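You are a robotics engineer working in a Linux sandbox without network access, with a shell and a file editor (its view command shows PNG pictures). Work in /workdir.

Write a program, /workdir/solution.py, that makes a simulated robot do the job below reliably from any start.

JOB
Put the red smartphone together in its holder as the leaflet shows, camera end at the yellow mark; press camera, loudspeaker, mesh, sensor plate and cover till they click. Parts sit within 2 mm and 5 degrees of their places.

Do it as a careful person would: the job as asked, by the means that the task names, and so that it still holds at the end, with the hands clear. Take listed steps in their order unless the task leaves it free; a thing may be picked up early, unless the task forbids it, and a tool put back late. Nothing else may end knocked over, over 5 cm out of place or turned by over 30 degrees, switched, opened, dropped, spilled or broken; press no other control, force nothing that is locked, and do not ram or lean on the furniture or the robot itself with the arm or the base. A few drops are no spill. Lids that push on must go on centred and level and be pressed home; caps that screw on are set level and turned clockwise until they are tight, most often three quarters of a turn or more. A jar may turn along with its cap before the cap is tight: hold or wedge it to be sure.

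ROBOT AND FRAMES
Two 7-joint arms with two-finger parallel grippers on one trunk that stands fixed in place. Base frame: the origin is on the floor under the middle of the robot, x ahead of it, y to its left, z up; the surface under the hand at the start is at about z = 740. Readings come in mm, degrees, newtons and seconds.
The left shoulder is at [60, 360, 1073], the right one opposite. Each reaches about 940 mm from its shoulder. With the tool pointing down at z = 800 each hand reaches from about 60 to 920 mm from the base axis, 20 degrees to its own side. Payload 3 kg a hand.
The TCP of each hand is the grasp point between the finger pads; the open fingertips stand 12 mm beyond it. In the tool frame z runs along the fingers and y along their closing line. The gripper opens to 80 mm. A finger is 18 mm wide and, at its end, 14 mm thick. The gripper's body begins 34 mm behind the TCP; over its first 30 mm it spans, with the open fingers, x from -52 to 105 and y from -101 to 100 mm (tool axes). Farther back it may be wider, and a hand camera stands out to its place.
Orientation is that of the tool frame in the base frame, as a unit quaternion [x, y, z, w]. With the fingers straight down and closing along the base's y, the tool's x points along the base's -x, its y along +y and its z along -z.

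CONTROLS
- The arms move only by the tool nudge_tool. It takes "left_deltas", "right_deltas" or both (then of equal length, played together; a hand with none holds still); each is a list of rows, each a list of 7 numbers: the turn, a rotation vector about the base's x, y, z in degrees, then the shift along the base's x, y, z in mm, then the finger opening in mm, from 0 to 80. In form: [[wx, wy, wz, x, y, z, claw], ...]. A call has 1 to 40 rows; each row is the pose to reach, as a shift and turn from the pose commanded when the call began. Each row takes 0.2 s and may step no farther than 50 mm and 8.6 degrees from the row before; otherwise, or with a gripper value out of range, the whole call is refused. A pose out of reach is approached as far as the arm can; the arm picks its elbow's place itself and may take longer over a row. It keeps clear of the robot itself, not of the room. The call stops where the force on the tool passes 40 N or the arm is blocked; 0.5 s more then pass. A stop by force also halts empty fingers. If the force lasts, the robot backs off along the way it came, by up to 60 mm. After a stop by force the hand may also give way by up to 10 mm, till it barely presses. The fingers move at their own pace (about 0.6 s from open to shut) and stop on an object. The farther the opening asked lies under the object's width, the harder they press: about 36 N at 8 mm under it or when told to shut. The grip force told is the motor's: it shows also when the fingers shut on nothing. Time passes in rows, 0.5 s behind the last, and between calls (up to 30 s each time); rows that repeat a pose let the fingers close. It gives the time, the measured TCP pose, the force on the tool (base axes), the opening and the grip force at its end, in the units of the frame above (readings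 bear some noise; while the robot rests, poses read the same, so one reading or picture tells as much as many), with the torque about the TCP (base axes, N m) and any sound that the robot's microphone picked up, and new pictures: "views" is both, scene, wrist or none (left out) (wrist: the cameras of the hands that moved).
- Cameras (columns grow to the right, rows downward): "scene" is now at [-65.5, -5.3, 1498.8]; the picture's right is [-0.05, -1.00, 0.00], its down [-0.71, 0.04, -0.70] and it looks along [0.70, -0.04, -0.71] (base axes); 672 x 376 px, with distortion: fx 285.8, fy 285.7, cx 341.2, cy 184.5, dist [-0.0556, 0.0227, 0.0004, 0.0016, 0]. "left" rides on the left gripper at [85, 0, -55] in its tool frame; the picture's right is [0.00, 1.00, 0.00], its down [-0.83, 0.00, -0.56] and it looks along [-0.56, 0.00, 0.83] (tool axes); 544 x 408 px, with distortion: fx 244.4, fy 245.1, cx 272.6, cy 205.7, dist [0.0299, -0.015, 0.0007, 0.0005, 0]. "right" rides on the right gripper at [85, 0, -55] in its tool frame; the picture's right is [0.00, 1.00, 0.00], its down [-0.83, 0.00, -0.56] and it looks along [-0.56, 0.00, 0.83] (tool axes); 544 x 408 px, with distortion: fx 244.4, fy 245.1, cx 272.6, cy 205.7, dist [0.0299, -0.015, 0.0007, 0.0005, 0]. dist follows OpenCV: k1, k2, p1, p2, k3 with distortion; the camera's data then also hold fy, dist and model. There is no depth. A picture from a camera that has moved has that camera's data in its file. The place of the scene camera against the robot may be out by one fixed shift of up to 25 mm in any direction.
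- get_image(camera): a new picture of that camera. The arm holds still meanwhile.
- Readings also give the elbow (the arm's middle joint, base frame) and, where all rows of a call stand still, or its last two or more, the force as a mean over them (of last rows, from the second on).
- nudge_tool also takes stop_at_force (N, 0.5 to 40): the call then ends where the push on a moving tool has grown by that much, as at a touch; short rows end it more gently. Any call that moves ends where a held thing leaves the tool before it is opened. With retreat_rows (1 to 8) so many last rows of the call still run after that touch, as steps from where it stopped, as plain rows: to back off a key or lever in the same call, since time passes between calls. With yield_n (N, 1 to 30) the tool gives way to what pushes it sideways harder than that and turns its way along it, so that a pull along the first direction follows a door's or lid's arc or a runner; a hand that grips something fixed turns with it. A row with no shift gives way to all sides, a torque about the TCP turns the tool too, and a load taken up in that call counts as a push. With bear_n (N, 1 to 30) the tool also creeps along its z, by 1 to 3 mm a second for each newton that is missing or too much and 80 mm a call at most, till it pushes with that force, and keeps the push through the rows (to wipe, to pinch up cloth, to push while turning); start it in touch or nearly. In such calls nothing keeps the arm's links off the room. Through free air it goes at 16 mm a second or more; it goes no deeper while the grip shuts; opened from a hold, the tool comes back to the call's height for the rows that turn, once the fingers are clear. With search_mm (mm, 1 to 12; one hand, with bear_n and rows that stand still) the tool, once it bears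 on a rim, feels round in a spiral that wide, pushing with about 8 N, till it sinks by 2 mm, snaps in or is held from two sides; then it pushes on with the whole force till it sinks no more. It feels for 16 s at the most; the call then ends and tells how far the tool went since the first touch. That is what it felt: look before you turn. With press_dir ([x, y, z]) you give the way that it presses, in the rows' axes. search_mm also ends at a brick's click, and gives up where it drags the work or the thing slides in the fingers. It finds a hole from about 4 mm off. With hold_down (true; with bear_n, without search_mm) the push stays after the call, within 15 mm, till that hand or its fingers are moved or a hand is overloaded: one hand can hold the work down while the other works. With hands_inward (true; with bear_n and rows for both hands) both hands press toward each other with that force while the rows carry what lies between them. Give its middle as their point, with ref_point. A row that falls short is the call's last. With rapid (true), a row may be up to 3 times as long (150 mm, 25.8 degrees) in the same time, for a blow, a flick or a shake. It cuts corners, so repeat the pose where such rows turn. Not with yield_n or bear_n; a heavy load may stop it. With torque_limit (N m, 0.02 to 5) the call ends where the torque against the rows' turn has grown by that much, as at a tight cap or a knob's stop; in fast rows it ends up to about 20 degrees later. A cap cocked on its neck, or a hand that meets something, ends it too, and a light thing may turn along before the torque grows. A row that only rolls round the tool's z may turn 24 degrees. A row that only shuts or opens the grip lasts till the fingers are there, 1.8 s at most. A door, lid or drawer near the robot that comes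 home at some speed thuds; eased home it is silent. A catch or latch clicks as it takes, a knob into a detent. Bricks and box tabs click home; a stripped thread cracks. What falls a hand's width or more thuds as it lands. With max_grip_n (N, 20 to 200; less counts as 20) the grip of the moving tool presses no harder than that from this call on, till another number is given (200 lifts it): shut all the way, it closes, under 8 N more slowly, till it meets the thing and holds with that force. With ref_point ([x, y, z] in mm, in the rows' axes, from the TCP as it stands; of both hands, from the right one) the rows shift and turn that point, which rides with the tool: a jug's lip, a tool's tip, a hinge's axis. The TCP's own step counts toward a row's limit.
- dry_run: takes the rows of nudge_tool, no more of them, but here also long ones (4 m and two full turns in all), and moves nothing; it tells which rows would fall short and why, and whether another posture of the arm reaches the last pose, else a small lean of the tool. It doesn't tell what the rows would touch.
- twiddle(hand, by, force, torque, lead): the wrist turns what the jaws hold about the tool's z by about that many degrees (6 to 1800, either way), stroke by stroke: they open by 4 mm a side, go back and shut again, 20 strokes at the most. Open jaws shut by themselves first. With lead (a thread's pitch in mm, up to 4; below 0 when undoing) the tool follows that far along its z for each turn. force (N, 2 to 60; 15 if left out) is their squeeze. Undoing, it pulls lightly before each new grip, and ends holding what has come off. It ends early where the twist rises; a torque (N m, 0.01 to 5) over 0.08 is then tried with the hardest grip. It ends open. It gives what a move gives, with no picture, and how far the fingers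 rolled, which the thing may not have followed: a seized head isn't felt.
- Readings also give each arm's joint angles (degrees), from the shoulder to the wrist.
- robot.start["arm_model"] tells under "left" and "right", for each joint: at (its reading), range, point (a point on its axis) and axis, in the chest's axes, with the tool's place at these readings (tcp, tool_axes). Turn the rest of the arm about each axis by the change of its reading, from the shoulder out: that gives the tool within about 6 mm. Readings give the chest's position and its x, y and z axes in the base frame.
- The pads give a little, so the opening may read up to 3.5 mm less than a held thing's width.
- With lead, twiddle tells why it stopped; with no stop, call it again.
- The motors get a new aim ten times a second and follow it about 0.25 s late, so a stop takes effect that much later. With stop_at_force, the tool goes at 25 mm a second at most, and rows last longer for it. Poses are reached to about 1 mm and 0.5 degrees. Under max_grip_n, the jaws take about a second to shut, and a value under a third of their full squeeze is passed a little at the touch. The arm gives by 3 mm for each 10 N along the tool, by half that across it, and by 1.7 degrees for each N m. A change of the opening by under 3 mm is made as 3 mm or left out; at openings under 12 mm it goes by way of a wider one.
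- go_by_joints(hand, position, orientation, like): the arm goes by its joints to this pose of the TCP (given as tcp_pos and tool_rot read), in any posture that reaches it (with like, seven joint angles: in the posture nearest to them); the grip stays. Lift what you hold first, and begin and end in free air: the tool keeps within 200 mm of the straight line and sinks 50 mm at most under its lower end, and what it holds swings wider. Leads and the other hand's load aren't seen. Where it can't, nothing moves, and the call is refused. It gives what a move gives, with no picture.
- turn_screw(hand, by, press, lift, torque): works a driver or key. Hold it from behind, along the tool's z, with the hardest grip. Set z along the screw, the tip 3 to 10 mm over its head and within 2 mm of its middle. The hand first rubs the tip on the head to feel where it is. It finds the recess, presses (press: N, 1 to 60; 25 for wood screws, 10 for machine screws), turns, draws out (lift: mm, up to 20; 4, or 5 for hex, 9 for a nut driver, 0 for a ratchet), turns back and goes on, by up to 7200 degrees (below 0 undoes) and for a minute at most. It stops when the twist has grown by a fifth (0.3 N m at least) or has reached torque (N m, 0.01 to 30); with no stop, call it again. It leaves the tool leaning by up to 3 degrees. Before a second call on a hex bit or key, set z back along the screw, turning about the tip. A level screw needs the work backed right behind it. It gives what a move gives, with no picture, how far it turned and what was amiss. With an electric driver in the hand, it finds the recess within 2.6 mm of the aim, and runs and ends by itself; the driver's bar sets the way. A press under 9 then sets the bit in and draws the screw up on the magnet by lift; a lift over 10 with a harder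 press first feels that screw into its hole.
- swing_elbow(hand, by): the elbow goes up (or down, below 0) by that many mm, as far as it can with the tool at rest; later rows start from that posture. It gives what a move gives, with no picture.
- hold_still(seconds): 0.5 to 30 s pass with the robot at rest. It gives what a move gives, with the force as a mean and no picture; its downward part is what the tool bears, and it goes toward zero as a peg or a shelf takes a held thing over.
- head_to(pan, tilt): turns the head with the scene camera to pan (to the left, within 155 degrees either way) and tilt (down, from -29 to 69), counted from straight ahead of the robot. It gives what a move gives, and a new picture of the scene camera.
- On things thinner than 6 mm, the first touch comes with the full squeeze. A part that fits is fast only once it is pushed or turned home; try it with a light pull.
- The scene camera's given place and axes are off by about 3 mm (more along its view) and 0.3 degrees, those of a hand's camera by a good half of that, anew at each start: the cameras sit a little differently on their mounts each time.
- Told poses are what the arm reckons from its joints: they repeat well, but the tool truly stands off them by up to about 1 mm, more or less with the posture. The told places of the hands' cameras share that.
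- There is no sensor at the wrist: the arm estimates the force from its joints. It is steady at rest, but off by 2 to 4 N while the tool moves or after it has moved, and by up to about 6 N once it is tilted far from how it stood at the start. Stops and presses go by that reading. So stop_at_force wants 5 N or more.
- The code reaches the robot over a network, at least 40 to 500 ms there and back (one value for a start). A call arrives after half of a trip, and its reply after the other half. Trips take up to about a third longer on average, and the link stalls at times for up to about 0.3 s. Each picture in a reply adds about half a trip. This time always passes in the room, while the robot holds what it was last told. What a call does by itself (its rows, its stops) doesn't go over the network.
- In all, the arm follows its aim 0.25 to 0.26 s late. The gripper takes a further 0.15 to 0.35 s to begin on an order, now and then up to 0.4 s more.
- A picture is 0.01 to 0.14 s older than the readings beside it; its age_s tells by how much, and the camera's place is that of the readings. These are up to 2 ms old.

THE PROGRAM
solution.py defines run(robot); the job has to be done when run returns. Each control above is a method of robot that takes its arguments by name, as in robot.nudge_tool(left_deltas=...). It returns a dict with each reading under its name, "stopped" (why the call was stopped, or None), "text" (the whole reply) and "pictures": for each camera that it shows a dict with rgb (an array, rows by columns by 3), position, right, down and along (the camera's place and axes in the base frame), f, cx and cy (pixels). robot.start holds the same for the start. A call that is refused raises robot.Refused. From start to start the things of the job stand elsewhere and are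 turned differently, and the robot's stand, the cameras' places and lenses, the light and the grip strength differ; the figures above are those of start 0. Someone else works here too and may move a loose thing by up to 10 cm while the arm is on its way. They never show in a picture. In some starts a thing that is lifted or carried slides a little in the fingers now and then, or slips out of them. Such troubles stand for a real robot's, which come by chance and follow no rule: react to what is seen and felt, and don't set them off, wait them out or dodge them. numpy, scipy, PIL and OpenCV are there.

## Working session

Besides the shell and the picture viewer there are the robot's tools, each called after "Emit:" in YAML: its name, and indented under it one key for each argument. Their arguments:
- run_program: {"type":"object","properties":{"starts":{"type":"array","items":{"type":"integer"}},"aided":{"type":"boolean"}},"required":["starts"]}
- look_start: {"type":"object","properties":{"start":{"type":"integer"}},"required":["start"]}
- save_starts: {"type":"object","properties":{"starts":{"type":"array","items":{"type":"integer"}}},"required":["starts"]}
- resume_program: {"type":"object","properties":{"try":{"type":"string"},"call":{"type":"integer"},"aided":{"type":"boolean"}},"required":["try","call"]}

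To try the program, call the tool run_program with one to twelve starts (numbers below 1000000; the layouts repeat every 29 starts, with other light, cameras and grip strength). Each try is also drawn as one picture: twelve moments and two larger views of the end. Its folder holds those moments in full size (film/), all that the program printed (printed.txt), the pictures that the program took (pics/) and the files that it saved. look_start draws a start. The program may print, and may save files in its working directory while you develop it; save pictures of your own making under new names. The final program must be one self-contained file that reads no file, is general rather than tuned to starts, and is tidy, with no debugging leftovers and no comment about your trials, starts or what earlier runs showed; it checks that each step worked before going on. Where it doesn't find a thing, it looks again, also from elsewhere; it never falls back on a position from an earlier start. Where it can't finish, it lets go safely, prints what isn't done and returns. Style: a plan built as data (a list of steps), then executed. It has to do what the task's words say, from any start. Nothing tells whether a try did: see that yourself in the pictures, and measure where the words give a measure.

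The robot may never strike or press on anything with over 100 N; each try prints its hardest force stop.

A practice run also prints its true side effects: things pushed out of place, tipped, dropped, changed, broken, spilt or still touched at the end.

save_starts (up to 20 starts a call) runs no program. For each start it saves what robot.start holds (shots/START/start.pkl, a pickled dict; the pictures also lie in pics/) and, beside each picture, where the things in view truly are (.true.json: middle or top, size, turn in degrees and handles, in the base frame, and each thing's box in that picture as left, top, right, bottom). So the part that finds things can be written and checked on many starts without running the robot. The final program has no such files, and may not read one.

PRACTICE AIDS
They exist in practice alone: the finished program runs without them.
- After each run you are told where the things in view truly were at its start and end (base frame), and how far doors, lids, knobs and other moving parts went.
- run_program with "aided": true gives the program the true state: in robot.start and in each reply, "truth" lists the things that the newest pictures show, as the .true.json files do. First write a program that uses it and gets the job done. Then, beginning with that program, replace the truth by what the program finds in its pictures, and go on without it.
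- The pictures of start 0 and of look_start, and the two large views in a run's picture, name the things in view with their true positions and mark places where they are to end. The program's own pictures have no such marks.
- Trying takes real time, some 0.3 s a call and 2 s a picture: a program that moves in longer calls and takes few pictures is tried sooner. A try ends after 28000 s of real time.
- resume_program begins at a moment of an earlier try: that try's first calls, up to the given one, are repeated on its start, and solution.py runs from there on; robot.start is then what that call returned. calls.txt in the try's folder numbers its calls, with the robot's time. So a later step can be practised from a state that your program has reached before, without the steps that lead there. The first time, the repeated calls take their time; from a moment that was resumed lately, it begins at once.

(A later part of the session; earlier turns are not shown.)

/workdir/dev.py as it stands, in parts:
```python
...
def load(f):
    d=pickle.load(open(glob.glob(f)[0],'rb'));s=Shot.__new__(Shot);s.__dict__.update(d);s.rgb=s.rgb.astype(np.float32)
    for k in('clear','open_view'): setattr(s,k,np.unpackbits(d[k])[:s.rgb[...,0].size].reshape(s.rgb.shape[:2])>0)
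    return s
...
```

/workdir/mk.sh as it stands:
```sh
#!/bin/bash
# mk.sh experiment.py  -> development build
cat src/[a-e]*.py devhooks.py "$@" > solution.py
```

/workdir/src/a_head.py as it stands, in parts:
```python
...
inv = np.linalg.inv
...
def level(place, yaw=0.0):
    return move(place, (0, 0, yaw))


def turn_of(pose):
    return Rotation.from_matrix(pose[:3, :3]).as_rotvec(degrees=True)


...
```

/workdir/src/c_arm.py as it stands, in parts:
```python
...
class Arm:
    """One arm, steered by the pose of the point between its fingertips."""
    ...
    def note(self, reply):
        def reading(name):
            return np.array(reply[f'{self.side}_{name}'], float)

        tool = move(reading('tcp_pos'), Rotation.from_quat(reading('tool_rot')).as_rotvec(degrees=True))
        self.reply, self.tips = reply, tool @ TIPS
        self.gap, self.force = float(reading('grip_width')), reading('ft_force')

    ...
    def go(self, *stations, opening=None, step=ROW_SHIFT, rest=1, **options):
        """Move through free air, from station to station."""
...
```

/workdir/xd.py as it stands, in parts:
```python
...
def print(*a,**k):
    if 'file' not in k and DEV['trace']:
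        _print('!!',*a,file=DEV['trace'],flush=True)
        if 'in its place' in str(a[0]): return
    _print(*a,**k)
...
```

```bash
cd /workdir && cut -c1-330 runs/012_start0/log.txt | sed -n '21,28p;32,41p;46,56p;73,78p;140,144p;165,171p'
```

```text
#21 nudge_tool left t=57.8 real=30/0.6 (7, array([ 0.  ,  0.  ,  0.06, -0.43,  0.05,  0.7 , 72.  ])) {} at [814.5, 184.9, 780.5] F [2.1, -1.3, -1.6] w 72.0 0.0 left joints allow a turn about the tool's z of: [230.0, -120.0]
#22 nudge_tool left t=59.1 real=31/0.5 (4, array([  0.  ,   0.  ,   0.06,  -0.23,  -0.05, -10.1 ,  72.  ])) {'stop_at_force': 8} at [814.3, 184.8, 770.1] F [0.2, -0.4, 0.5] w 72.0 0.1 left joints allow a turn about the tool's z of: [230.0, -120.0]
#23 nudge_tool left t=59.9 real=31/0.2 (1, array([ 0.  ,  0.  ,  0.06, -0.03,  0.05, -1.1 , 72.  ])) {} at [814.3, 185.0, 768.9] F [-1.3, -1.2, -0.3] w 72.0 0.1 left joints allow a turn about the tool's z of: [230.0, -120.0]
#24 nudge_tool left t=60.6 real=31/0.2 (1, array([ 0.  ,  0.  ,  0.06, -0.03, -0.15, -1.1 , 72.  ])) {} at [814.4, 184.9, 768.2] F [-0.6, -1.4, -1.6] w 72.0 0.0 left joints allow a turn about the tool's z of: [230.0, -120.0]
#25 nudge_tool left t=61.4 real=31/0.2 (1, array([ 0.  ,  0.  ,  0.06, -0.13, -0.05, -1.1 , 72.  ])) {} at [814.3, 184.7, 766.9] F [0.4, -0.7, -0.4] w 72.0 0.0 left joints allow a turn about the tool's z of: [230.0, -120.0]
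#26 nudge_tool left t=62.1 real=31/0.2 (1, array([ 0.  ,  0.  ,  0.06, -0.03,  0.15, -1.1 , 72.  ])) {} at [814.1, 184.8, 765.7] F [-0.3, 0.6, 0.5] w 72.0 0.0 left joints allow a turn about the tool's z of: [230.0, -120.0]
#27 nudge_tool left t=62.9 real=32/0.2 (1, array([ 0.  ,  0.  ,  0.06,  0.17,  0.05, -1.1 , 72.  ])) {} at [814.0, 184.7, 764.8] F [0.4, 0.2, 1.9] w 72.0 0.1 left joints allow a turn about the tool's z of: [230.0, -120.0]
#28 nudge_tool left t=64.8 real=32/0.5 (5, array([ 0., -0., -0.,  0.,  0.,  0., 77.])) {} at [814.0, 184.6, 764.8] F [0.5, 0.2, 2.0] w 76.8 0.0 left joints allow a turn about the tool's z of: [230.0, -120.0]
#32 nudge_tool left t=72.1 real=37/0.4 (3, array([ 0.  ,  0.  , -0.35, -0.18, -0.29, -0.4 , 72.  ])) {} at [794.9, 186.6, 779.5] F [0.2, 0.9, 0.2] w 72.0 0.2 left joints allow a turn about the tool's z of: [240.0, -120.0]
#33 nudge_tool left t=73.2 real=37/0.3 (3, array([ 0.  ,  0.  ,  0.11,  0.52, -0.09, -9.1 , 72.  ])) {'stop_at_force': 8} at [795.8, 186.5, 770.1] F [0.6, -1.3, -0.8] w 72.0 0.0 left joints allow a turn about the tool's z of: [240.0, -120.0]
#34 nudge_tool left t=74.0 real=37/0.2 (1, array([-0.  , -0.12,  0.11, -0.39,  0.01, -1.1 , 72.  ])) {} at [795.5, 186.3, 769.2] F [1.4, -1.9, -0.2] w 72.0 0.0 left joints allow a turn about the tool's z of: [240.0, -120.0]
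#35 nudge_tool left t=74.7 real=37/0.2 (1, array([ 0.  ,  0.  ,  0.11, -0.09,  0.21, -1.1 , 72.  ])) {} at [794.6, 186.4, 768.0] F [1.7, -1.9, -1.3] w 72.0 0.2 left joints allow a turn about the tool's z of: [240.0, -120.0]
#36 nudge_tool left t=75.5 real=38/0.2 (1, array([ 0.  ,  0.  , -0.35,  0.81,  0.11, -1.1 , 72.  ])) {} at [795.7, 186.5, 766.9] F [0.0, 0.2, -1.5] w 72.0 0.1 left joints allow a turn about the tool's z of: [240.0, -120.0]
#37 nudge_tool left t=76.2 real=38/0.3 (1, array([-0.  , -0.12,  0.22, -0.28,  0.01, -1.1 , 72.  ])) {} at [795.4, 186.6, 766.3] F [-0.1, -1.4, 0.3] w 72.0 0.1 left joints allow a turn about the tool's z of: [240.0, -120.0]
#38 nudge_tool left t=77.0 real=38/0.2 (1, array([ 0.  ,  0.  ,  0.22,  0.01, -0.09, -1.1 , 72.  ])) {} at [795.5, 186.3, 765.1] F [-0.3, 1.0, 0.1] w 72.0 0.1 left joints allow a turn about the tool's z of: [240.0, -120.0]
#39 nudge_tool left t=77.8 real=38/0.2 (1, array([ 0.02,  0.46, -0.24, -0.09,  0.21, -1.1 , 72.  ])) {} at [795.8, 186.5, 764.4] F [-0.6, -0.7, 0.4] w 72.0 0.1 left joints allow a turn about the tool's z of: [240.0, -120.0]
#40 nudge_tool left t=78.5 real=38/0.2 (1, array([-0.  , -0.12, -0.24, -0.39,  0.01, -1.1 , 72.  ])) {} at [795.0, 186.4, 763.0] F [0.2, 0.1, -0.7] w 72.0 0.2 left joints allow a turn about the tool's z of: [240.0, -120.0]
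#41 nudge_tool left t=79.3 real=39/0.2 (1, array([ 0.  ,  0.  ,  0.22,  0.41,  0.11, -1.1 , 72.  ])) {} at [794.8, 186.2, 761.8] F [0.4, 0.0, -0.3] w 72.0 0.1 left joints allow a turn about the tool's z of: [240.0, -120.0]
#46 nudge_tool left t=87.9 real=43/0.8 (3, array([ -0.  ,   0.14,   0.11, -21.36,  -1.52, -15.71,   0.  ])) {'views': 'wrist'} at [726.2, -29.4, 774.7] F [1.5, -1.1, -0.9] w 57.2 17.3 left joints allow a turn about the tool's z of: [250.0, -100.0]
#47 nudge_tool left t=89.2 real=44/0.5 (1, array([-0.  ,  0.13,  0.04,  1.46, -0.42, -1.1 ,  0.  ])) {} at [728.1, -29.6, 774.1] F [1.8, -0.8, -0.4] w 57.2 17.5 left joints allow a turn about the tool's z of: [250.0, -100.0]
#48 nudge_tool left t=90.0 real=44/0.3 (1, array([ 0.  , -0.45,  0.04, -0.44, -0.22, -1.1 ,  0.  ])) {} at [727.8, -29.6, 772.7] F [-1.0, -0.8, -1.0] w 57.2 17.3 left joints allow a turn about the tool's z of: [250.0, -100.0]
#49 nudge_tool left t=90.7 real=45/0.3 (1, array([-0.  ,  0.13,  0.04, -0.14, -0.22, -1.1 ,  0.  ])) {} at [727.7, -29.5, 771.5] F [0.4, -1.2, -1.0] w 57.2 16.8 left joints allow a turn about the tool's z of: [250.0, -100.0]
#50 nudge_tool left t=91.5 real=45/0.3 (1, array([-0.  ,  0.13,  0.04, -0.04, -0.32, -1.1 ,  0.  ])) {} at [727.6, -30.6, 770.2] F [0.2, -0.3, 0.7] w 57.2 17.3 left joints allow a turn about the tool's z of: [250.0, -100.0]
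#51 nudge_tool left t=92.2 real=45/0.3 (1, array([-0.  ,  0.13,  0.04,  0.06,  0.78, -1.1 ,  0.  ])) {} at [727.8, -29.5, 769.3] F [0.1, -0.5, 0.0] w 57.2 17.2 left joints allow a turn about the tool's z of: [250.0, -100.0]
#52 nudge_tool left t=93.0 real=45/0.3 (1, array([-0.  ,  0.13,  0.04, -0.14, -0.32, -1.1 ,  0.  ])) {} at [727.8, -29.5, 768.1] F [-0.1, 0.8, -0.9] w 57.2 17.4 left joints allow a turn about the tool's z of: [250.0, -90.0]
#53 nudge_tool left t=93.7 real=46/0.4 (1, array([ 0.  , -0.45,  0.04, -0.14, -0.32, -1.1 ,  0.  ])) {} at [727.8, -29.6, 766.9] F [0.7, -0.2, -0.7] w 57.2 17.3 left joints allow a turn about the tool's z of: [250.0, -90.0]
#54 nudge_tool left t=94.5 real=46/0.3 (1, array([-0.  ,  0.13, -0.42, -0.14, -0.22, -1.1 ,  0.  ])) {} at [727.9, -30.3, 765.4] F [-0.3, 2.2, -0.1] w 57.2 16.9 left joints allow a turn about the tool's z of: [250.0, -100.0]
#55 nudge_tool left t=95.2 real=46/0.3 (1, array([-0.  ,  0.01, -0.19, -0.24,  0.48, -1.22,  0.  ])) {} at [728.1, -30.0, 764.7] F [0.4, 0.8, 1.0] w 57.2 17.1 left joints allow a turn about the tool's z of: [250.0, -100.0]
#56 nudge_tool left t=96.0 real=47/0.3 (1, array([-0.12,  0.01,  0.16, -0.44,  0.18, -1.1 ,  0.  ])) {} at [728.0, -29.9, 764.6] F [3.2, -0.6, 1.3] w 57.2 16.9 left joints allow a turn about the tool's z of: [250.0, -100.0]
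#73 nudge_tool right t=139.5 real=76/1.0 (6, array([ 0.,  0., -0.,  0.,  0.,  0.,  0.])) {'max_grip_n': 20, 'views': 'wrist'} at [710.0, -179.2, 764.4] F [1.6, 0.1, 0.3] w 12.0 18.8 right joints allow a turn about the tool's z of: [210.0, -170.0]
#74 nudge_tool right t=140.7 real=76/0.4 (3, array([-0., -0., -0.,  0.,  0.,  6.,  0.])) {} at [710.0, -179.0, 769.8] F [1.0, 0.2, 0.6] w 12.0 18.2 right joints allow a turn about the tool's z of: [210.0, -170.0]
#75 nudge_tool right t=141.6 real=77/0.3 (2, array([-0. , -0. , -0. ,  0. ,  0. , 20.2,  0. ])) {} at [710.1, -179.2, 790.0] F [-0.4, 0.5, -0.8] w 12.0 18.3 right joints allow a turn about the tool's z of: [210.0, -170.0]
#76 nudge_tool right t=144.1 real=78/1.3 (9, array([ -0.  ,  -0.16,   4.05,  89.35, 156.12,  10.  ,   0.  ])) {'views': 'wrist'} at [794.5, -31.7, 800.0] F [-0.2, -0.2, -0.9] w 12.0 18.3 right hand out of reach, approached as far as the arm can: row 5 (row 5: the arm is stretched; short by 9.0 mm and 0.0 degrees) | right joints 
#77 nudge_tool right t=146.1 real=79/0.6 (5, array([ 0.,  0.,  0.,  0.,  0.,  0., 17.])) {} at [794.5, -31.7, 800.0] F [-0.6, 0.1, -0.6] w 16.8 0.1 right joints allow a turn about the tool's z of: [180.0, -150.0]
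#78 nudge_tool right t=147.8 real=79/0.4 (2, array([ 0., -0.,  0.,  0.,  0.,  8., 17.])) {} at [794.5, -30.1, 808.3] F [0.4, 1.1, -2.7] w 16.8 0.1 right joints allow a turn about the tool's z of: [190.0, -150.0]
#140 nudge_tool right t=329.0 real=200/1.4 (19, array([ -0.16,   0.02, -89.59,   5.16,   7.27,   4.42,   0.  ])) {} at [804.9, -17.6, 785.6] F [-0.2, 1.0, -0.7] w 0.0 28.3 right joints allow a turn about the tool's z of: [100.0, -250.0]
#141 nudge_tool right t=330.1 real=200/0.6 (3, array([-0.14, -0.07, -0.02, -0.34,  0.07, -6.67,  0.  ])) {} at [803.8, -17.3, 779.1] F [-0.5, 1.2, -0.4] w 0.0 27.9 right joints allow a turn about the tool's z of: [100.0, -250.0]
#142 nudge_tool right t=332.7 real=201/1.2 (10, array([-0., -0.,  0.,  0.,  0.,  0.,  0.])) {'bear_n': 22, 'press_dir': [0, 0, -1]} at [805.1, -16.7, 775.1] F [-7.7, -2.2, 21.7] w 0.0 27.7 right joints allow a turn about the tool's z of: [100.0, -250.0] | heard: snap
#143 nudge_tool right t=334.0 real=202/0.6 (4, array([ 0.11,  0.29, -0.22, -0.55, -0.83, 12.82,  0.  ])) {} at [804.5, -17.5, 775.6] F [0.7, 3.4, 3.7] w 0.0 27.8 right joints allow a turn about the tool's z of: [100.0, -250.0]
#144 nudge_tool right t=336.4 real=203/0.9 (5, array([ 0., -0., -0.,  0.,  0.,  0.,  5.])) {} at [804.5, -17.5, 775.8] F [0.4, 1.8, -0.4] w 4.0 0.1 right joints allow a turn about the tool's z of: [100.0, -250.0]
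#165 nudge_tool right t=372.0 real=219/0.6 (3, array([ 0.13, -0.29,  0.06, -0.47, -0.24, -8.15,  0.  ])) {} at [803.7, -16.0, 777.6] F [-1.1, -0.5, -1.4] w 0.0 20.6 right joints allow a turn about the tool's z of: [100.0, -250.0]
#166 nudge_tool right t=374.5 real=220/1.1 (10, array([ 0.,  0., -0.,  0.,  0.,  0.,  0.])) {'bear_n': 22, 'press_dir': [0, 0, -1]} at [804.6, -15.2, 775.3] F [-9.7, -4.5, 21.6] w 0.0 21.1 right joints allow a turn about the tool's z of: [100.0, -250.0]
#167 nudge_tool right t=377.1 real=221/1.2 (10, array([-0.,  0., -0.,  0.,  0.,  0.,  0.])) {'bear_n': 30, 'press_dir': [0, 0, -1]} at [804.7, -15.2, 775.2] F [-14.9, -7.4, 31.3] w 0.0 20.8 right joints allow a turn about the tool's z of: [100.0, -250.0]
#168 nudge_tool right t=378.5 real=221/0.7 (4, array([-0.44,  0.29, -0.02, -0.57, -0.94, 11.75,  0.  ])) {} at [804.7, -15.2, 775.6] F [-2.8, 0.8, 11.1] w 0.0 20.8 right joints allow a turn about the tool's z of: [100.0, -250.0]
#169 nudge_tool right t=380.9 real=222/0.9 (5, array([-0., -0.,  0.,  0.,  0.,  0.,  5.])) {} at [804.6, -15.4, 775.6] F [0.1, 0.0, 0.8] w 4.0 0.4 right joints allow a turn about the tool's z of: [100.0, -250.0]
#170 nudge_tool right t=381.8 real=223/0.4 (2, array([ 0., -0., -0.,  0.,  0.,  8.,  5.])) {} at [804.0, -16.4, 775.6] F [0.8, 1.5, 2.5] w 4.0 0.0 right joints allow a turn about the tool's z of: [100.0, -250.0]
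#171 nudge_tool right t=385.7 real=224/1.1 (16, array([   0.12,   15.06,   -0.23, -284.  , -343.6 ,  216.4 ,   80.  ])) {} at [519.1, -360.3, 989.9] F [2.7, 0.6, -1.2] w 79.6 0.1 right joints allow a turn about the tool's z of: [120.0, -250.0]
```

```bash
cd /workdir && cat > t5.py <<'E'
import re,sys,numpy as np
np.set_printoptions(precision=2,suppress=True,linewidth=200)
cmd={'left':np.array([652.6,200.1,1057.5]),'right':np.array([610.6,-327.6,1036.4])}
for l in open(sys.argv[1]):
    m=re.match(r'#(\d+) nudge_tool (\w+) .*?\((\d+), array\(\[(.*?)\]\)\).* at (\[.*?\]) F (\[.*?\])',l)
    if not m: continue
    d=np.array([float(v) for v in m[4].split(',')]);at=np.array(eval(m[5]));cmd[m[2]]+=d[3:6]
    n=int(m[1])
    if n<76: print(n,m[2][0],m[3],d[:6],'err',at-cmd[m[2]],m[6])
E
python3 t5.py runs/012_start0/log.txt; python3 -c "
import pickle;d=pickle.load(open('/workdir/shots/0/start.pkl','rb'));print(d['text'][:900])"
```

```text
1 l 7 [   0.     0.     0.  -132.6  159.9  -65.5] err [-0.3  0.1  0.1] [-0.1, -0.3, -0.8]
2 r 5 [  0.    -0.12   0.   -90.6  -32.4  -44.4 ] err [-0.4 -0.2 -0.6] [0.5, 1.3, 0.5]
3 r 13 [  0.    -0.12   0.   182.87 332.12 -97.4 ] err [ 0.13 -0.22 -0.1 ] [0.9, 1.0, -1.0]
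4 r 11 [   0.     -0.12    0.   -183.   -331.9    97.5 ] err [-0.27 -0.22 -0.3 ] [-0.3, 0.5, -0.9]
5 l 11 [   0.      0.      0.     95.56 -280.45  -95.1 ] err [ 0.14 -0.15 -0.1 ] [0.3, -1.4, 0.6]
6 l 4 [ 0.    0.    0.   69.56  0.25  0.2 ] err [-0.22 -0.   -0.3 ] [-0.4, -0.4, -0.6]
7 l 10 [   0.     0.     0.  -164.9  280.2   95.2] err [-0.12  0.1  -0.4 ] [0.1, -2.0, -1.2]
8 r 10 [  0.     0.12   0.    95.66 223.65 -94.8 ] err [-0.13  0.13 -0.3 ] [1.1, 0.8, -1.5]
9 r 4 [ 0.    0.12  0.   69.86 -0.35  0.  ] err [ 0.31 -0.12 -0.6 ] [1.1, 0.3, 0.0]
10 r 4 [ -0.    -0.     0.04 -70.2   17.9    0.3 ] err [-0.29 -0.52 -0.2 ] [0.6, -0.1, -1.2]
11 r 8 [  -0.      0.12    0.04    0.97 -139.6    -0.4 ] err [-0.16 -0.02 -0.1 ] [1.1, 1.0, -1.7]
12 r 7 [ -0.     0.12   0.04 129.87  -0.15  -0.1 ] err [ 0.37 -0.77 -0.5 ] [1.7, -0.1, -2.0]
13 r 8 [  0.12  -0.23   0.15  -0.9  140.75   0.4 ] err [ 0.27 -0.02  0.2 ] [-0.7, -0.6, -2.3]
14 r 10 [  -0.34    0.23   -0.46 -225.4  -242.4    94.3 ] err [-0.33 -0.02 -0.3 ] [0.4, 0.8, -0.3]
15 l 12 [  -0.      0.      0.15   94.92 -298.8   -94.9 ] err [-0.54  0.1   0.2 ] [-0.1, -1.2, 0.8]
16 l 8 [ -0.     0.     0.15   0.04 140.    -0.6 ] err [ 0.22 -0.3   0.5 ] [1.1, 1.1, -0.2]
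17 l 7 [  0.12   0.    -0.19 129.25   0.75  -0.3 ] err [-0.33 -0.35  0.2 ] [0.9, -1.9, -0.6]
18 l 8 [   0.12    0.     -0.19    0.92 -139.95    0.3 ] err [-0.05 -0.3  -0.4 ] [-0.4, 0.0, -0.8]
19 l 8 [  -0.34    0.12   -0.12   66.77  123.41 -106.4 ] err [-0.32 -0.21  0.3 ] [1.4, 0.3, 0.2]
20 l 3 [ -0.    -0.12  -4.52   2.48  -0.35 -10.7 ] err [ 0.1  -0.26 -0.4 ] [0.9, -0.3, -0.7]
21 l 7 [ 0.    0.    0.06 -0.43  0.05  0.7 ] err [ 0.33 -0.21  0.1 ] [2.1, -1.3, -1.6]
22 l 4 [  0.     0.     0.06  -0.23  -0.05 -10.1 ] err [ 0.36 -0.26 -0.2 ] [0.2, -0.4, 0.5]
23 l 1 [ 0.    0.    0.06 -0.03  0.05 -1.1 ] err [ 0.39 -0.11 -0.3 ] [-1.3, -1.2, -0.3]
24 l 1 [ 0.    0.    0.06 -0.03 -0.15 -1.1 ] err [ 0.52 -0.06  0.1 ] [-0.6, -1.4, -1.6]
25 l 1 [ 0.    0.    0.06 -0.13 -0.05 -1.1 ] err [ 0.55 -0.21 -0.1 ] [0.4, -0.7, -0.4]
26 l 1 [ 0.    0.    0.06 -0.03  0.15 -1.1 ] err [ 0.38 -0.26 -0.2 ] [-0.3, 0.6, 0.5]
27 l 1 [ 0.    0.    0.06  0.17  0.05 -1.1 ] err [ 0.11 -0.41  0.  ] [0.4, 0.2, 1.9]
28 l 5 [ 0. -0. -0.  0.  0.  0.] err [ 0.11 -0.51  0.  ] [0.5, 0.2, 2.0]
29 l 3 [ 0.  -0.  -0.   0.   0.  15.2] err [0.21 0.39 0.1 ] [1.1, -0.7, -0.3]
30 l 3 [ 0.    0.    0.06  3.16 -0.88  9.9 ] err [ 0.45 -0.03  0.  ] [0.0, -1.1, -0.9]
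31 l 3 [  0.     0.     0.11 -22.08   2.31  -9.9 ] err [0.63 0.26 0.4 ] [0.9, -0.1, 0.9]
32 l 3 [ 0.    0.   -0.35 -0.18 -0.29 -0.4 ] err [ 0.11  0.35 -0.1 ] [0.2, 0.9, 0.2]
33 l 3 [ 0.    0.    0.11  0.52 -0.09 -9.1 ] err [ 0.49  0.34 -0.4 ] [0.6, -1.3, -0.8]
34 l 1 [-0.   -0.12  0.11 -0.39  0.01 -1.1 ] err [ 0.58  0.13 -0.2 ] [1.4, -1.9, -0.2]
35 l 1 [ 0.    0.    0.11 -0.09  0.21 -1.1 ] err [-0.23  0.02 -0.3 ] [1.7, -1.9, -1.3]
36 l 1 [ 0.    0.   -0.35  0.81  0.11 -1.1 ] err [ 0.06  0.01 -0.3 ] [0.0, 0.2, -1.5]
37 l 1 [-0.   -0.12  0.22 -0.28  0.01 -1.1 ] err [0.04 0.1  0.2 ] [-0.1, -1.4, 0.3]
38 l 1 [ 0.    0.    0.22  0.01 -0.09 -1.1 ] err [ 0.13 -0.11  0.1 ] [-0.3, 1.0, 0.1]
39 l 1 [ 0.02  0.46 -0.24 -0.09  0.21 -1.1 ] err [ 0.52 -0.12  0.5 ] [-0.6, -0.7, 0.4]
40 l 1 [-0.   -0.12 -0.24 -0.39  0.01 -1.1 ] err [ 0.11 -0.23  0.2 ] [0.2, 0.1, -0.7]
41 l 1 [ 0.    0.    0.22  0.41  0.11 -1.1 ] err [-0.5  -0.54  0.1 ] [0.4, 0.0, -0.3]
42 l 6 [-0. -0.  0.  0.  0.  0.] err [-0.2  -0.64  0.  ] [0.5, 0.7, 1.3]
43 l 3 [ 0.  0. -0.  0.  0.  6.] err [ 0.   -0.44 -0.6 ] [0.3, 0.3, -0.5]
44 l 2 [ 0.   0.  -0.   0.   0.  22.9] err [ 0.1  -0.44 -0.4 ] [-0.1, -0.5, -0.3]
45 l 9 [   0.     -0.12    4.28  -47.14 -214.65   -0.2 ] err [ 0.04 -0.29  0.5 ] [-0.3, -1.0, -0.3]
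46 l 3 [ -0.     0.14   0.11 -21.36  -1.52 -15.71] err [-0.6   0.03  0.01] [1.5, -1.1, -0.9]
47 l 1 [-0.    0.13  0.04  1.46 -0.42 -1.1 ] err [-0.16  0.25  0.51] [1.8, -0.8, -0.4]
48 l 1 [ 0.   -0.45  0.04 -0.44 -0.22 -1.1 ] err [-0.02  0.47  0.21] [-1.0, -0.8, -1.0]
49 l 1 [-0.    0.13  0.04 -0.14 -0.22 -1.1 ] err [0.02 0.79 0.11] [0.4, -1.2, -1.0]
50 l 1 [-0.    0.13  0.04 -0.04 -0.32 -1.1 ] err [-0.04  0.01 -0.09] [0.2, -0.3, 0.7]
51 l 1 [-0.    0.13  0.04  0.06  0.78 -1.1 ] err [0.1  0.33 0.11] [0.1, -0.5, 0.0]
52 l 1 [-0.    0.13  0.04 -0.14 -0.32 -1.1 ] err [0.24 0.65 0.01] [-0.1, 0.8, -0.9]
53 l 1 [ 0.   -0.45  0.04 -0.14 -0.32 -1.1 ] err [ 0.38  0.87 -0.09] [0.7, -0.2, -0.7]
54 l 1 [-0.    0.13 -0.42 -0.14 -0.22 -1.1 ] err [ 0.62  0.39 -0.49] [-0.3, 2.2, -0.1]
55 l 1 [-0.    0.01 -0.19 -0.24  0.48 -1.22] err [1.06 0.21 0.03] [0.4, 0.8, 1.0]
56 l 1 [-0.12  0.01  0.16 -0.44  0.18 -1.1 ] err [1.4  0.13 1.03] [3.2, -0.6, 1.3]
57 l 5 [ 0. -0.  0.  0.  0.  0.] err [ 0.2  -0.07  0.53] [-0.6, -2.0, 2.0]
58 l 3 [ 0.  -0.   0.   0.   0.  15.9] err [ 0.8   0.43 -0.17] [2.4, -0.1, 0.5]
59 l 5 [-0.    0.12  0.16 22.84 -0.21 10.7 ] err [0.16 0.54 0.13] [0.6, -1.2, 0.2]
60 l 3 [  0.     0.12  -0.07  -2.5   -0.34 -10.3 ] err [0.36 0.78 0.23] [-0.5, -0.6, -0.1]
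61 l 16 [   0.     -0.46    0.   -227.3   389.8   211.9 ] err [0.56 0.48 0.13] [0.8, -1.6, -1.2]
62 r 16 [   0.09    0.09   90.11  191.65  241.09 -201.5 ] err [-0.18 -0.31 -0.1 ] [-0.5, 0.0, -0.3]
63 r 4 [  0.08   0.08  -4.03  -1.05 -59.63 -10.2 ] err [ 0.37 -0.18 -0.4 ] [0.6, -0.2, -1.3]
64 r 5 [ 0.17  0.16 -0.27 -0.54 -0.14  0.3 ] err [ 0.41 -0.04 -0.6 ] [0.6, -0.7, -1.0]
65 r 3 [-0.25 -0.23  0.3  -0.04 -0.14 -7.8 ] err [ 0.05  0.1  -0.1 ] [0.2, 1.0, -1.4]
66 r 1 [ 0.33  0.15 -0.27  0.36 -0.14 -1.1 ] err [ 0.49  0.14 -0.1 ] [0.1, 1.0, -2.8]
67 r 1 [-0.16  0.17  0.22 -0.44 -0.04 -1.1 ] err [ 0.33 -0.22 -0.2 ] [0.5, 0.8, -2.2]
68 r 1 [-0.17 -0.32 -0.27  0.16  0.36 -1.1 ] err [-0.03 -0.18  0.  ] [0.4, 0.3, -1.5]
69 r 1 [ 0.33  0.15  0.3   0.36 -0.04 -1.1 ] err [ 0.31 -0.04  0.1 ] [-0.1, 1.4, -1.4]
70 r 1 [-0.16  0.17 -0.27 -0.34 -0.14 -1.1 ] err [ 0.65 -0.1  -0.2 ] [-0.1, 1.1, -1.1]
71 r 1 [-0.17 -0.32  0.3  -0.34  0.06 -1.1 ] err [ 0.79  0.14 -0.1 ] [-0.2, -0.1, -1.4]
72 r 1 [ 0.33  0.15 -0.18 -0.14 -0.24 -1.9 ] err [ 0.63 -0.52 -0.2 ] [1.4, 0.1, 0.4]
73 r 6 [ 0.  0. -0.  0.  0.  0.] err [ 0.63 -0.22  0.3 ] [1.6, 0.1, 0.3]
74 r 3 [-0. -0. -0.  0.  0.  6.] err [ 0.63 -0.02 -0.3 ] [1.0, 0.2, 0.6]
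75 r 2 [-0.  -0.  -0.   0.   0.  20.2] err [ 0.73 -0.22 -0.3 ] [-0.4, 0.5, -0.8]
time_s: 0.0
left_tcp_pos: [652.6, 200.1, 1057.5]
left_tool_rot: [0.0, 1.0, 0.0, 0.0]
left_ft_force: [0.0, 0.0, 0.0]
left_torque: [0.0, 0.0, 0.0]
left_grip_width: 80.0
left_finger_force: 0.0
left_joint angles: [10.5, 12.0, 5.0, 105.0, -1.2, 63.1, 15.9]
left_elbow: [201.8, 326.1, 1365.0]
right_tcp_pos: [610.6, -327.6, 1036.4]
right_tool_rot: [0.0, 1.0, 0.0, -0.001]
right_ft_force: [0.0, 0.0, 0.0]
right_torque: [0.0, 0.0, 0.0]
right_grip_width: 80.0
right_finger_force: 0.1
right_joint angles: [5.3, 2.7, -1.9, 120.5, 0.1, 56.9, 3.2]
right_elbow: [156.9, -354.1, 1385.0]
chest position: [-0.1, 0.0, 1073.1]
chest axes: [[1.0, 0.0, 0.0], [0.0, 1.0, 0.0], [0.0, 0.0, 1.0]]
head pan, tilt: [-3.1, 45.3]
```

```bash
cd /workdir && cat > x6.py <<'E'
def run(robot):
    L=Arm(robot,'left');L.go(level((730,-30,830)))
    for name,d,dz in (('y',[0,0,0,0,.15,0],-1.1),('x',[0,0,0,.15,0,0],1.1),('none',[0]*6,-1.1),('yaw',[0,0,.1,0,0,0],1.1),('y2',[0,0,0,0,.15,0],-2.3),('yflat',[0,0,0,0,.15,0],0)):
        out=[];p0=L.tips.copy();c=np.zeros(6)
        for k in range(24):
            row=np.array(d,float)*(1 if k<16 else -1);row[5]=dz;c+=row
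            L.note(robot.nudge_tool(left_deltas=[[*row,80]]))
            out.append(np.r_[L.tips[:3,3]-p0[:3,3],turn_of(L.tips@inv(p0))[2]]-np.r_[0,0,c[5],0])
        out=np.array(out)
        print(name,file=F)
        for j in range(4): print('  ','xyzw'[j],' '.join(f'{v:.1f}' for v in out[:,j]),file=F,flush=True)
F=open('out.txt','w')
E
./mk.sh x6.py
```

```text
(no output)
```

Emit:
run_program:
  starts: [0]
  aided: true

```text
start 0: the program ran to its end; ended at 111 s after 145 calls; force stops 0; side effects: none; picture: runs/013_start0/film.png
truly, at the start (base frame, mm): compact phone frame middle [814.0, 185.0, 752.0], turned -95.0 degrees; earpiece middle [643.0, -254.0, 752.0], turned -87.0 degrees; vibration motor middle [593.0, -254.0, 752.0], turned -93.0 degrees; charging port board middle [695.0, -254.0, 752.0], turned -93.0 degrees; small main board middle [801.0, -255.0, 752.0], turned -88.0 degrees; compact battery middle [785.0, -173.0, 753.0], turned -92.0 degrees; twin camera middle [711.0, -172.0, 753.0], turned -94.0 degrees; loudspeaker middle [655.0, -172.0, 752.0], turned -87.0 degrees; slotted speaker mesh middle [599.0, -172.0, 751.0], turned -90.0 degrees; fingerprint sensor plate middle [747.0, -255.0, 750.0], turned -92.0 degrees; compact back cover middle [630.0, 78.0, 745.0], turned 35.0 degrees; new small screen middle [640.0, -370.0, 752.0], turned -90.0 degrees; parts mat middle [728.0, -370.0, 745.0], turned -90.0 degrees; parts mat middle [695.0, -214.0, 745.0], turned -90.0 degrees; keypad middle [712.0, -505.0, 762.0], turned -90.0 degrees; front cover middle [738.0, -505.0, 760.0], turned -90.0 degrees
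truly, at the end (base frame, mm): compact phone frame middle [814.0, 185.0, 752.0], turned -95.0 degrees; earpiece middle [643.0, -254.0, 752.0], turned -87.0 degrees; vibration motor middle [593.0, -254.0, 752.0], turned -93.0 degrees; charging port board middle [695.0, -254.0, 752.0], turned -93.0 degrees; small main board middle [801.0, -255.0, 752.0], turned -88.0 degrees; compact battery middle [785.0, -173.0, 753.0], turned -92.0 degrees; twin camera middle [711.0, -172.0, 753.0], turned -94.0 degrees; loudspeaker middle [655.0, -172.0, 752.0], turned -87.0 degrees; slotted speaker mesh middle [599.0, -172.0, 751.0], turned -90.0 degrees; fingerprint sensor plate middle [747.0, -255.0, 750.0], turned -92.0 degrees; compact back cover middle [630.0, 78.0, 745.0], turned 35.0 degrees; parts mat middle [695.0, -214.0, 745.0], turned -90.0 degrees; parts mat middle [809.0, 141.0, 745.0], turned -97.0 degrees; new small screen middle [640.0, -370.0, 752.0], turned -90.0 degrees; leaflet middle [1049.0, -45.0, 873.0], turned -81.0 degrees; parts mat middle [728.0, -370.0, 745.0], turned -90.0 degrees
```

```bash
cd /workdir && cat runs/013_start0/out.txt
```

```text
y
   x 0.0 0.7 0.8 0.3 0.5 0.7 0.7 0.6 0.6 0.6 0.4 0.5 0.5 0.4 0.5 0.7 0.4 0.5 0.6 0.5 0.9 0.5 0.5 0.5
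   y -0.2 -0.1 -0.3 -0.2 -0.2 -0.4 0.0 0.0 -0.1 0.3 0.5 0.5 0.4 1.3 1.4 1.5 1.6 1.4 0.5 0.8 0.7 0.8 0.7 0.6
   z 0.2 -0.1 0.1 -0.2 0.1 -0.0 0.1 0.1 0.0 -0.3 -0.2 -0.1 -0.1 -0.2 0.1 0.5 0.4 0.5 0.4 0.2 0.3 -0.1 -0.2 0.0
   w 0.0 0.0 0.0 0.0 0.0 0.0 0.0 0.0 0.0 0.0 0.0 0.0 0.0 0.0 0.0 0.0 0.0 0.0 0.0 0.0 0.0 0.0 0.0 0.0
x
   x 0.0 0.2 -0.1 -0.3 0.2 0.6 0.9 0.8 0.7 0.7 0.8 0.7 0.7 1.7 1.7 1.9 1.3 1.4 1.3 1.3 1.4 1.4 1.5 0.2
   y 0.1 0.2 0.1 0.4 0.2 0.2 0.0 0.3 0.1 0.1 0.1 0.3 0.3 0.3 0.3 -0.8 -0.1 -0.3 -0.2 -0.1 -0.2 -0.2 0.0 0.0
   z 0.0 -0.1 -0.2 -0.1 -0.4 0.3 0.4 0.2 0.2 0.0 0.0 -0.1 -0.0 -0.2 -0.4 -0.2 -0.5 -0.2 -0.2 -0.3 -0.2 -0.0 -0.2 -0.1
   w 0.0 0.0 0.0 0.0 0.0 0.0 0.0 0.0 0.0 0.0 0.0 0.0 0.0 0.0 0.0 0.0 0.0 0.0 0.0 0.0 0.0 0.0 0.0 0.0
none
   x -0.1 0.0 0.2 0.2 0.9 0.7 0.8 0.8 0.6 0.8 1.0 0.7 0.7 0.9 0.9 1.0 1.1 0.9 1.0 1.1 0.8 1.0 1.0 0.8
   y 0.1 0.2 0.2 -0.1 0.1 0.0 0.0 0.0 0.2 0.2 0.2 0.0 0.1 0.2 0.2 0.3 0.1 0.4 -0.7 -0.8 -0.6 -0.7 -0.7 -0.5
   z 0.1 0.2 -0.2 0.0 -0.3 -0.1 0.0 -0.1 0.2 0.1 0.3 0.4 0.6 0.6 0.4 -0.5 -0.3 -0.4 -0.3 -0.2 -0.2 -0.3 0.0 0.2
   w 0.0 0.0 0.0 0.0 0.0 0.0 0.0 0.0 0.0 0.0 0.0 0.0 0.0 0.0 0.0 0.0 0.0 0.0 0.0 0.0 0.0 0.0 0.0 0.0
yaw
   x 0.1 0.4 0.3 0.1 0.3 0.3 -0.5 -0.2 -0.3 -0.3 -0.5 -0.6 -0.5 -0.7 -0.4 -0.6 -0.5 -0.5 -0.5 -0.3 -0.3 -0.6 -0.4 -0.4
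   y 0.2 -0.3 -0.1 -0.1 0.0 -0.1 0.1 0.1 0.2 0.1 0.4 0.3 0.3 0.4 0.5 0.5 0.3 0.5 0.6 0.5 0.6 0.6 0.7 0.5
   z -0.2 -0.2 -0.3 -0.3 -0.4 -0.3 -0.3 -0.3 -0.4 -0.5 -0.4 -0.1 -0.5 -0.5 -0.4 -0.9 -0.6 -0.7 0.5 0.3 -0.7 -0.3 -0.1 -0.4
   w 0.0 0.0 0.0 0.5 0.5 0.5 0.5 0.5 1.0 1.0 1.0 1.0 1.0 1.5 1.5 1.5 1.5 1.5 1.5 1.5 1.0 1.0 1.0 1.0
y2
   x 0.0 0.1 0.1 0.2 0.3 0.1 0.4 0.3 0.2 0.3 0.4 0.2 0.0 0.4 0.2 0.2 0.2 0.1 0.4 0.3 0.4 0.4 0.4 0.3
   y 0.1 0.3 0.3 0.1 0.2 0.1 0.1 0.3 0.2 0.5 0.2 1.7 1.3 0.7 0.7 1.0 1.1 1.2 1.0 1.1 1.3 1.1 0.8 0.9
   z -0.1 0.4 0.2 0.5 0.4 0.5 0.3 -0.1 -0.1 0.5 0.3 -0.1 0.5 0.5 0.5 0.6 0.1 0.1 0.4 0.3 0.6 0.5 0.5 0.8
   w 0.0 0.0 0.0 0.0 0.0 0.0 0.0 0.0 0.0 0.0 0.0 0.0 0.0 0.0 0.0 0.0 0.0 0.0 0.0 0.0 0.0 0.0 0.0 0.0
yflat
   x -0.1 -0.1 0.0 0.0 0.0 -0.1 0.0 -0.1 -0.1 0.0 -0.3 -0.4 -0.4 -0.4 0.1 0.0 0.0 0.0 0.0 0.0 0.0 0.0 0.0 0.0
   y 0.1 0.1 0.1 0.1 0.1 0.1 0.1 0.1 0.1 0.1 0.5 0.4 0.4 0.4 1.5 1.4 1.4 1.4 1.4 0.7 0.8 0.7 0.7 0.8
   z 0.0 -0.1 -0.1 -0.1 -0.1 -0.1 -0.1 -0.1 -0.1 -0.1 -0.2 -0.4 -0.4 -0.4 -0.3 -0.3 -0.4 -0.4 -0.4 -0.2 -0.1 -0.1 -0.1 -0.1
   w 0.0 0.0 0.0 0.0 0.0 0.0 0.0 0.0 0.0 0.0 0.0 0.0 0.0 0.0 0.0 0.0 0.0 0.0 0.0 0.0 0.0 0.0 0.0 0.0
```

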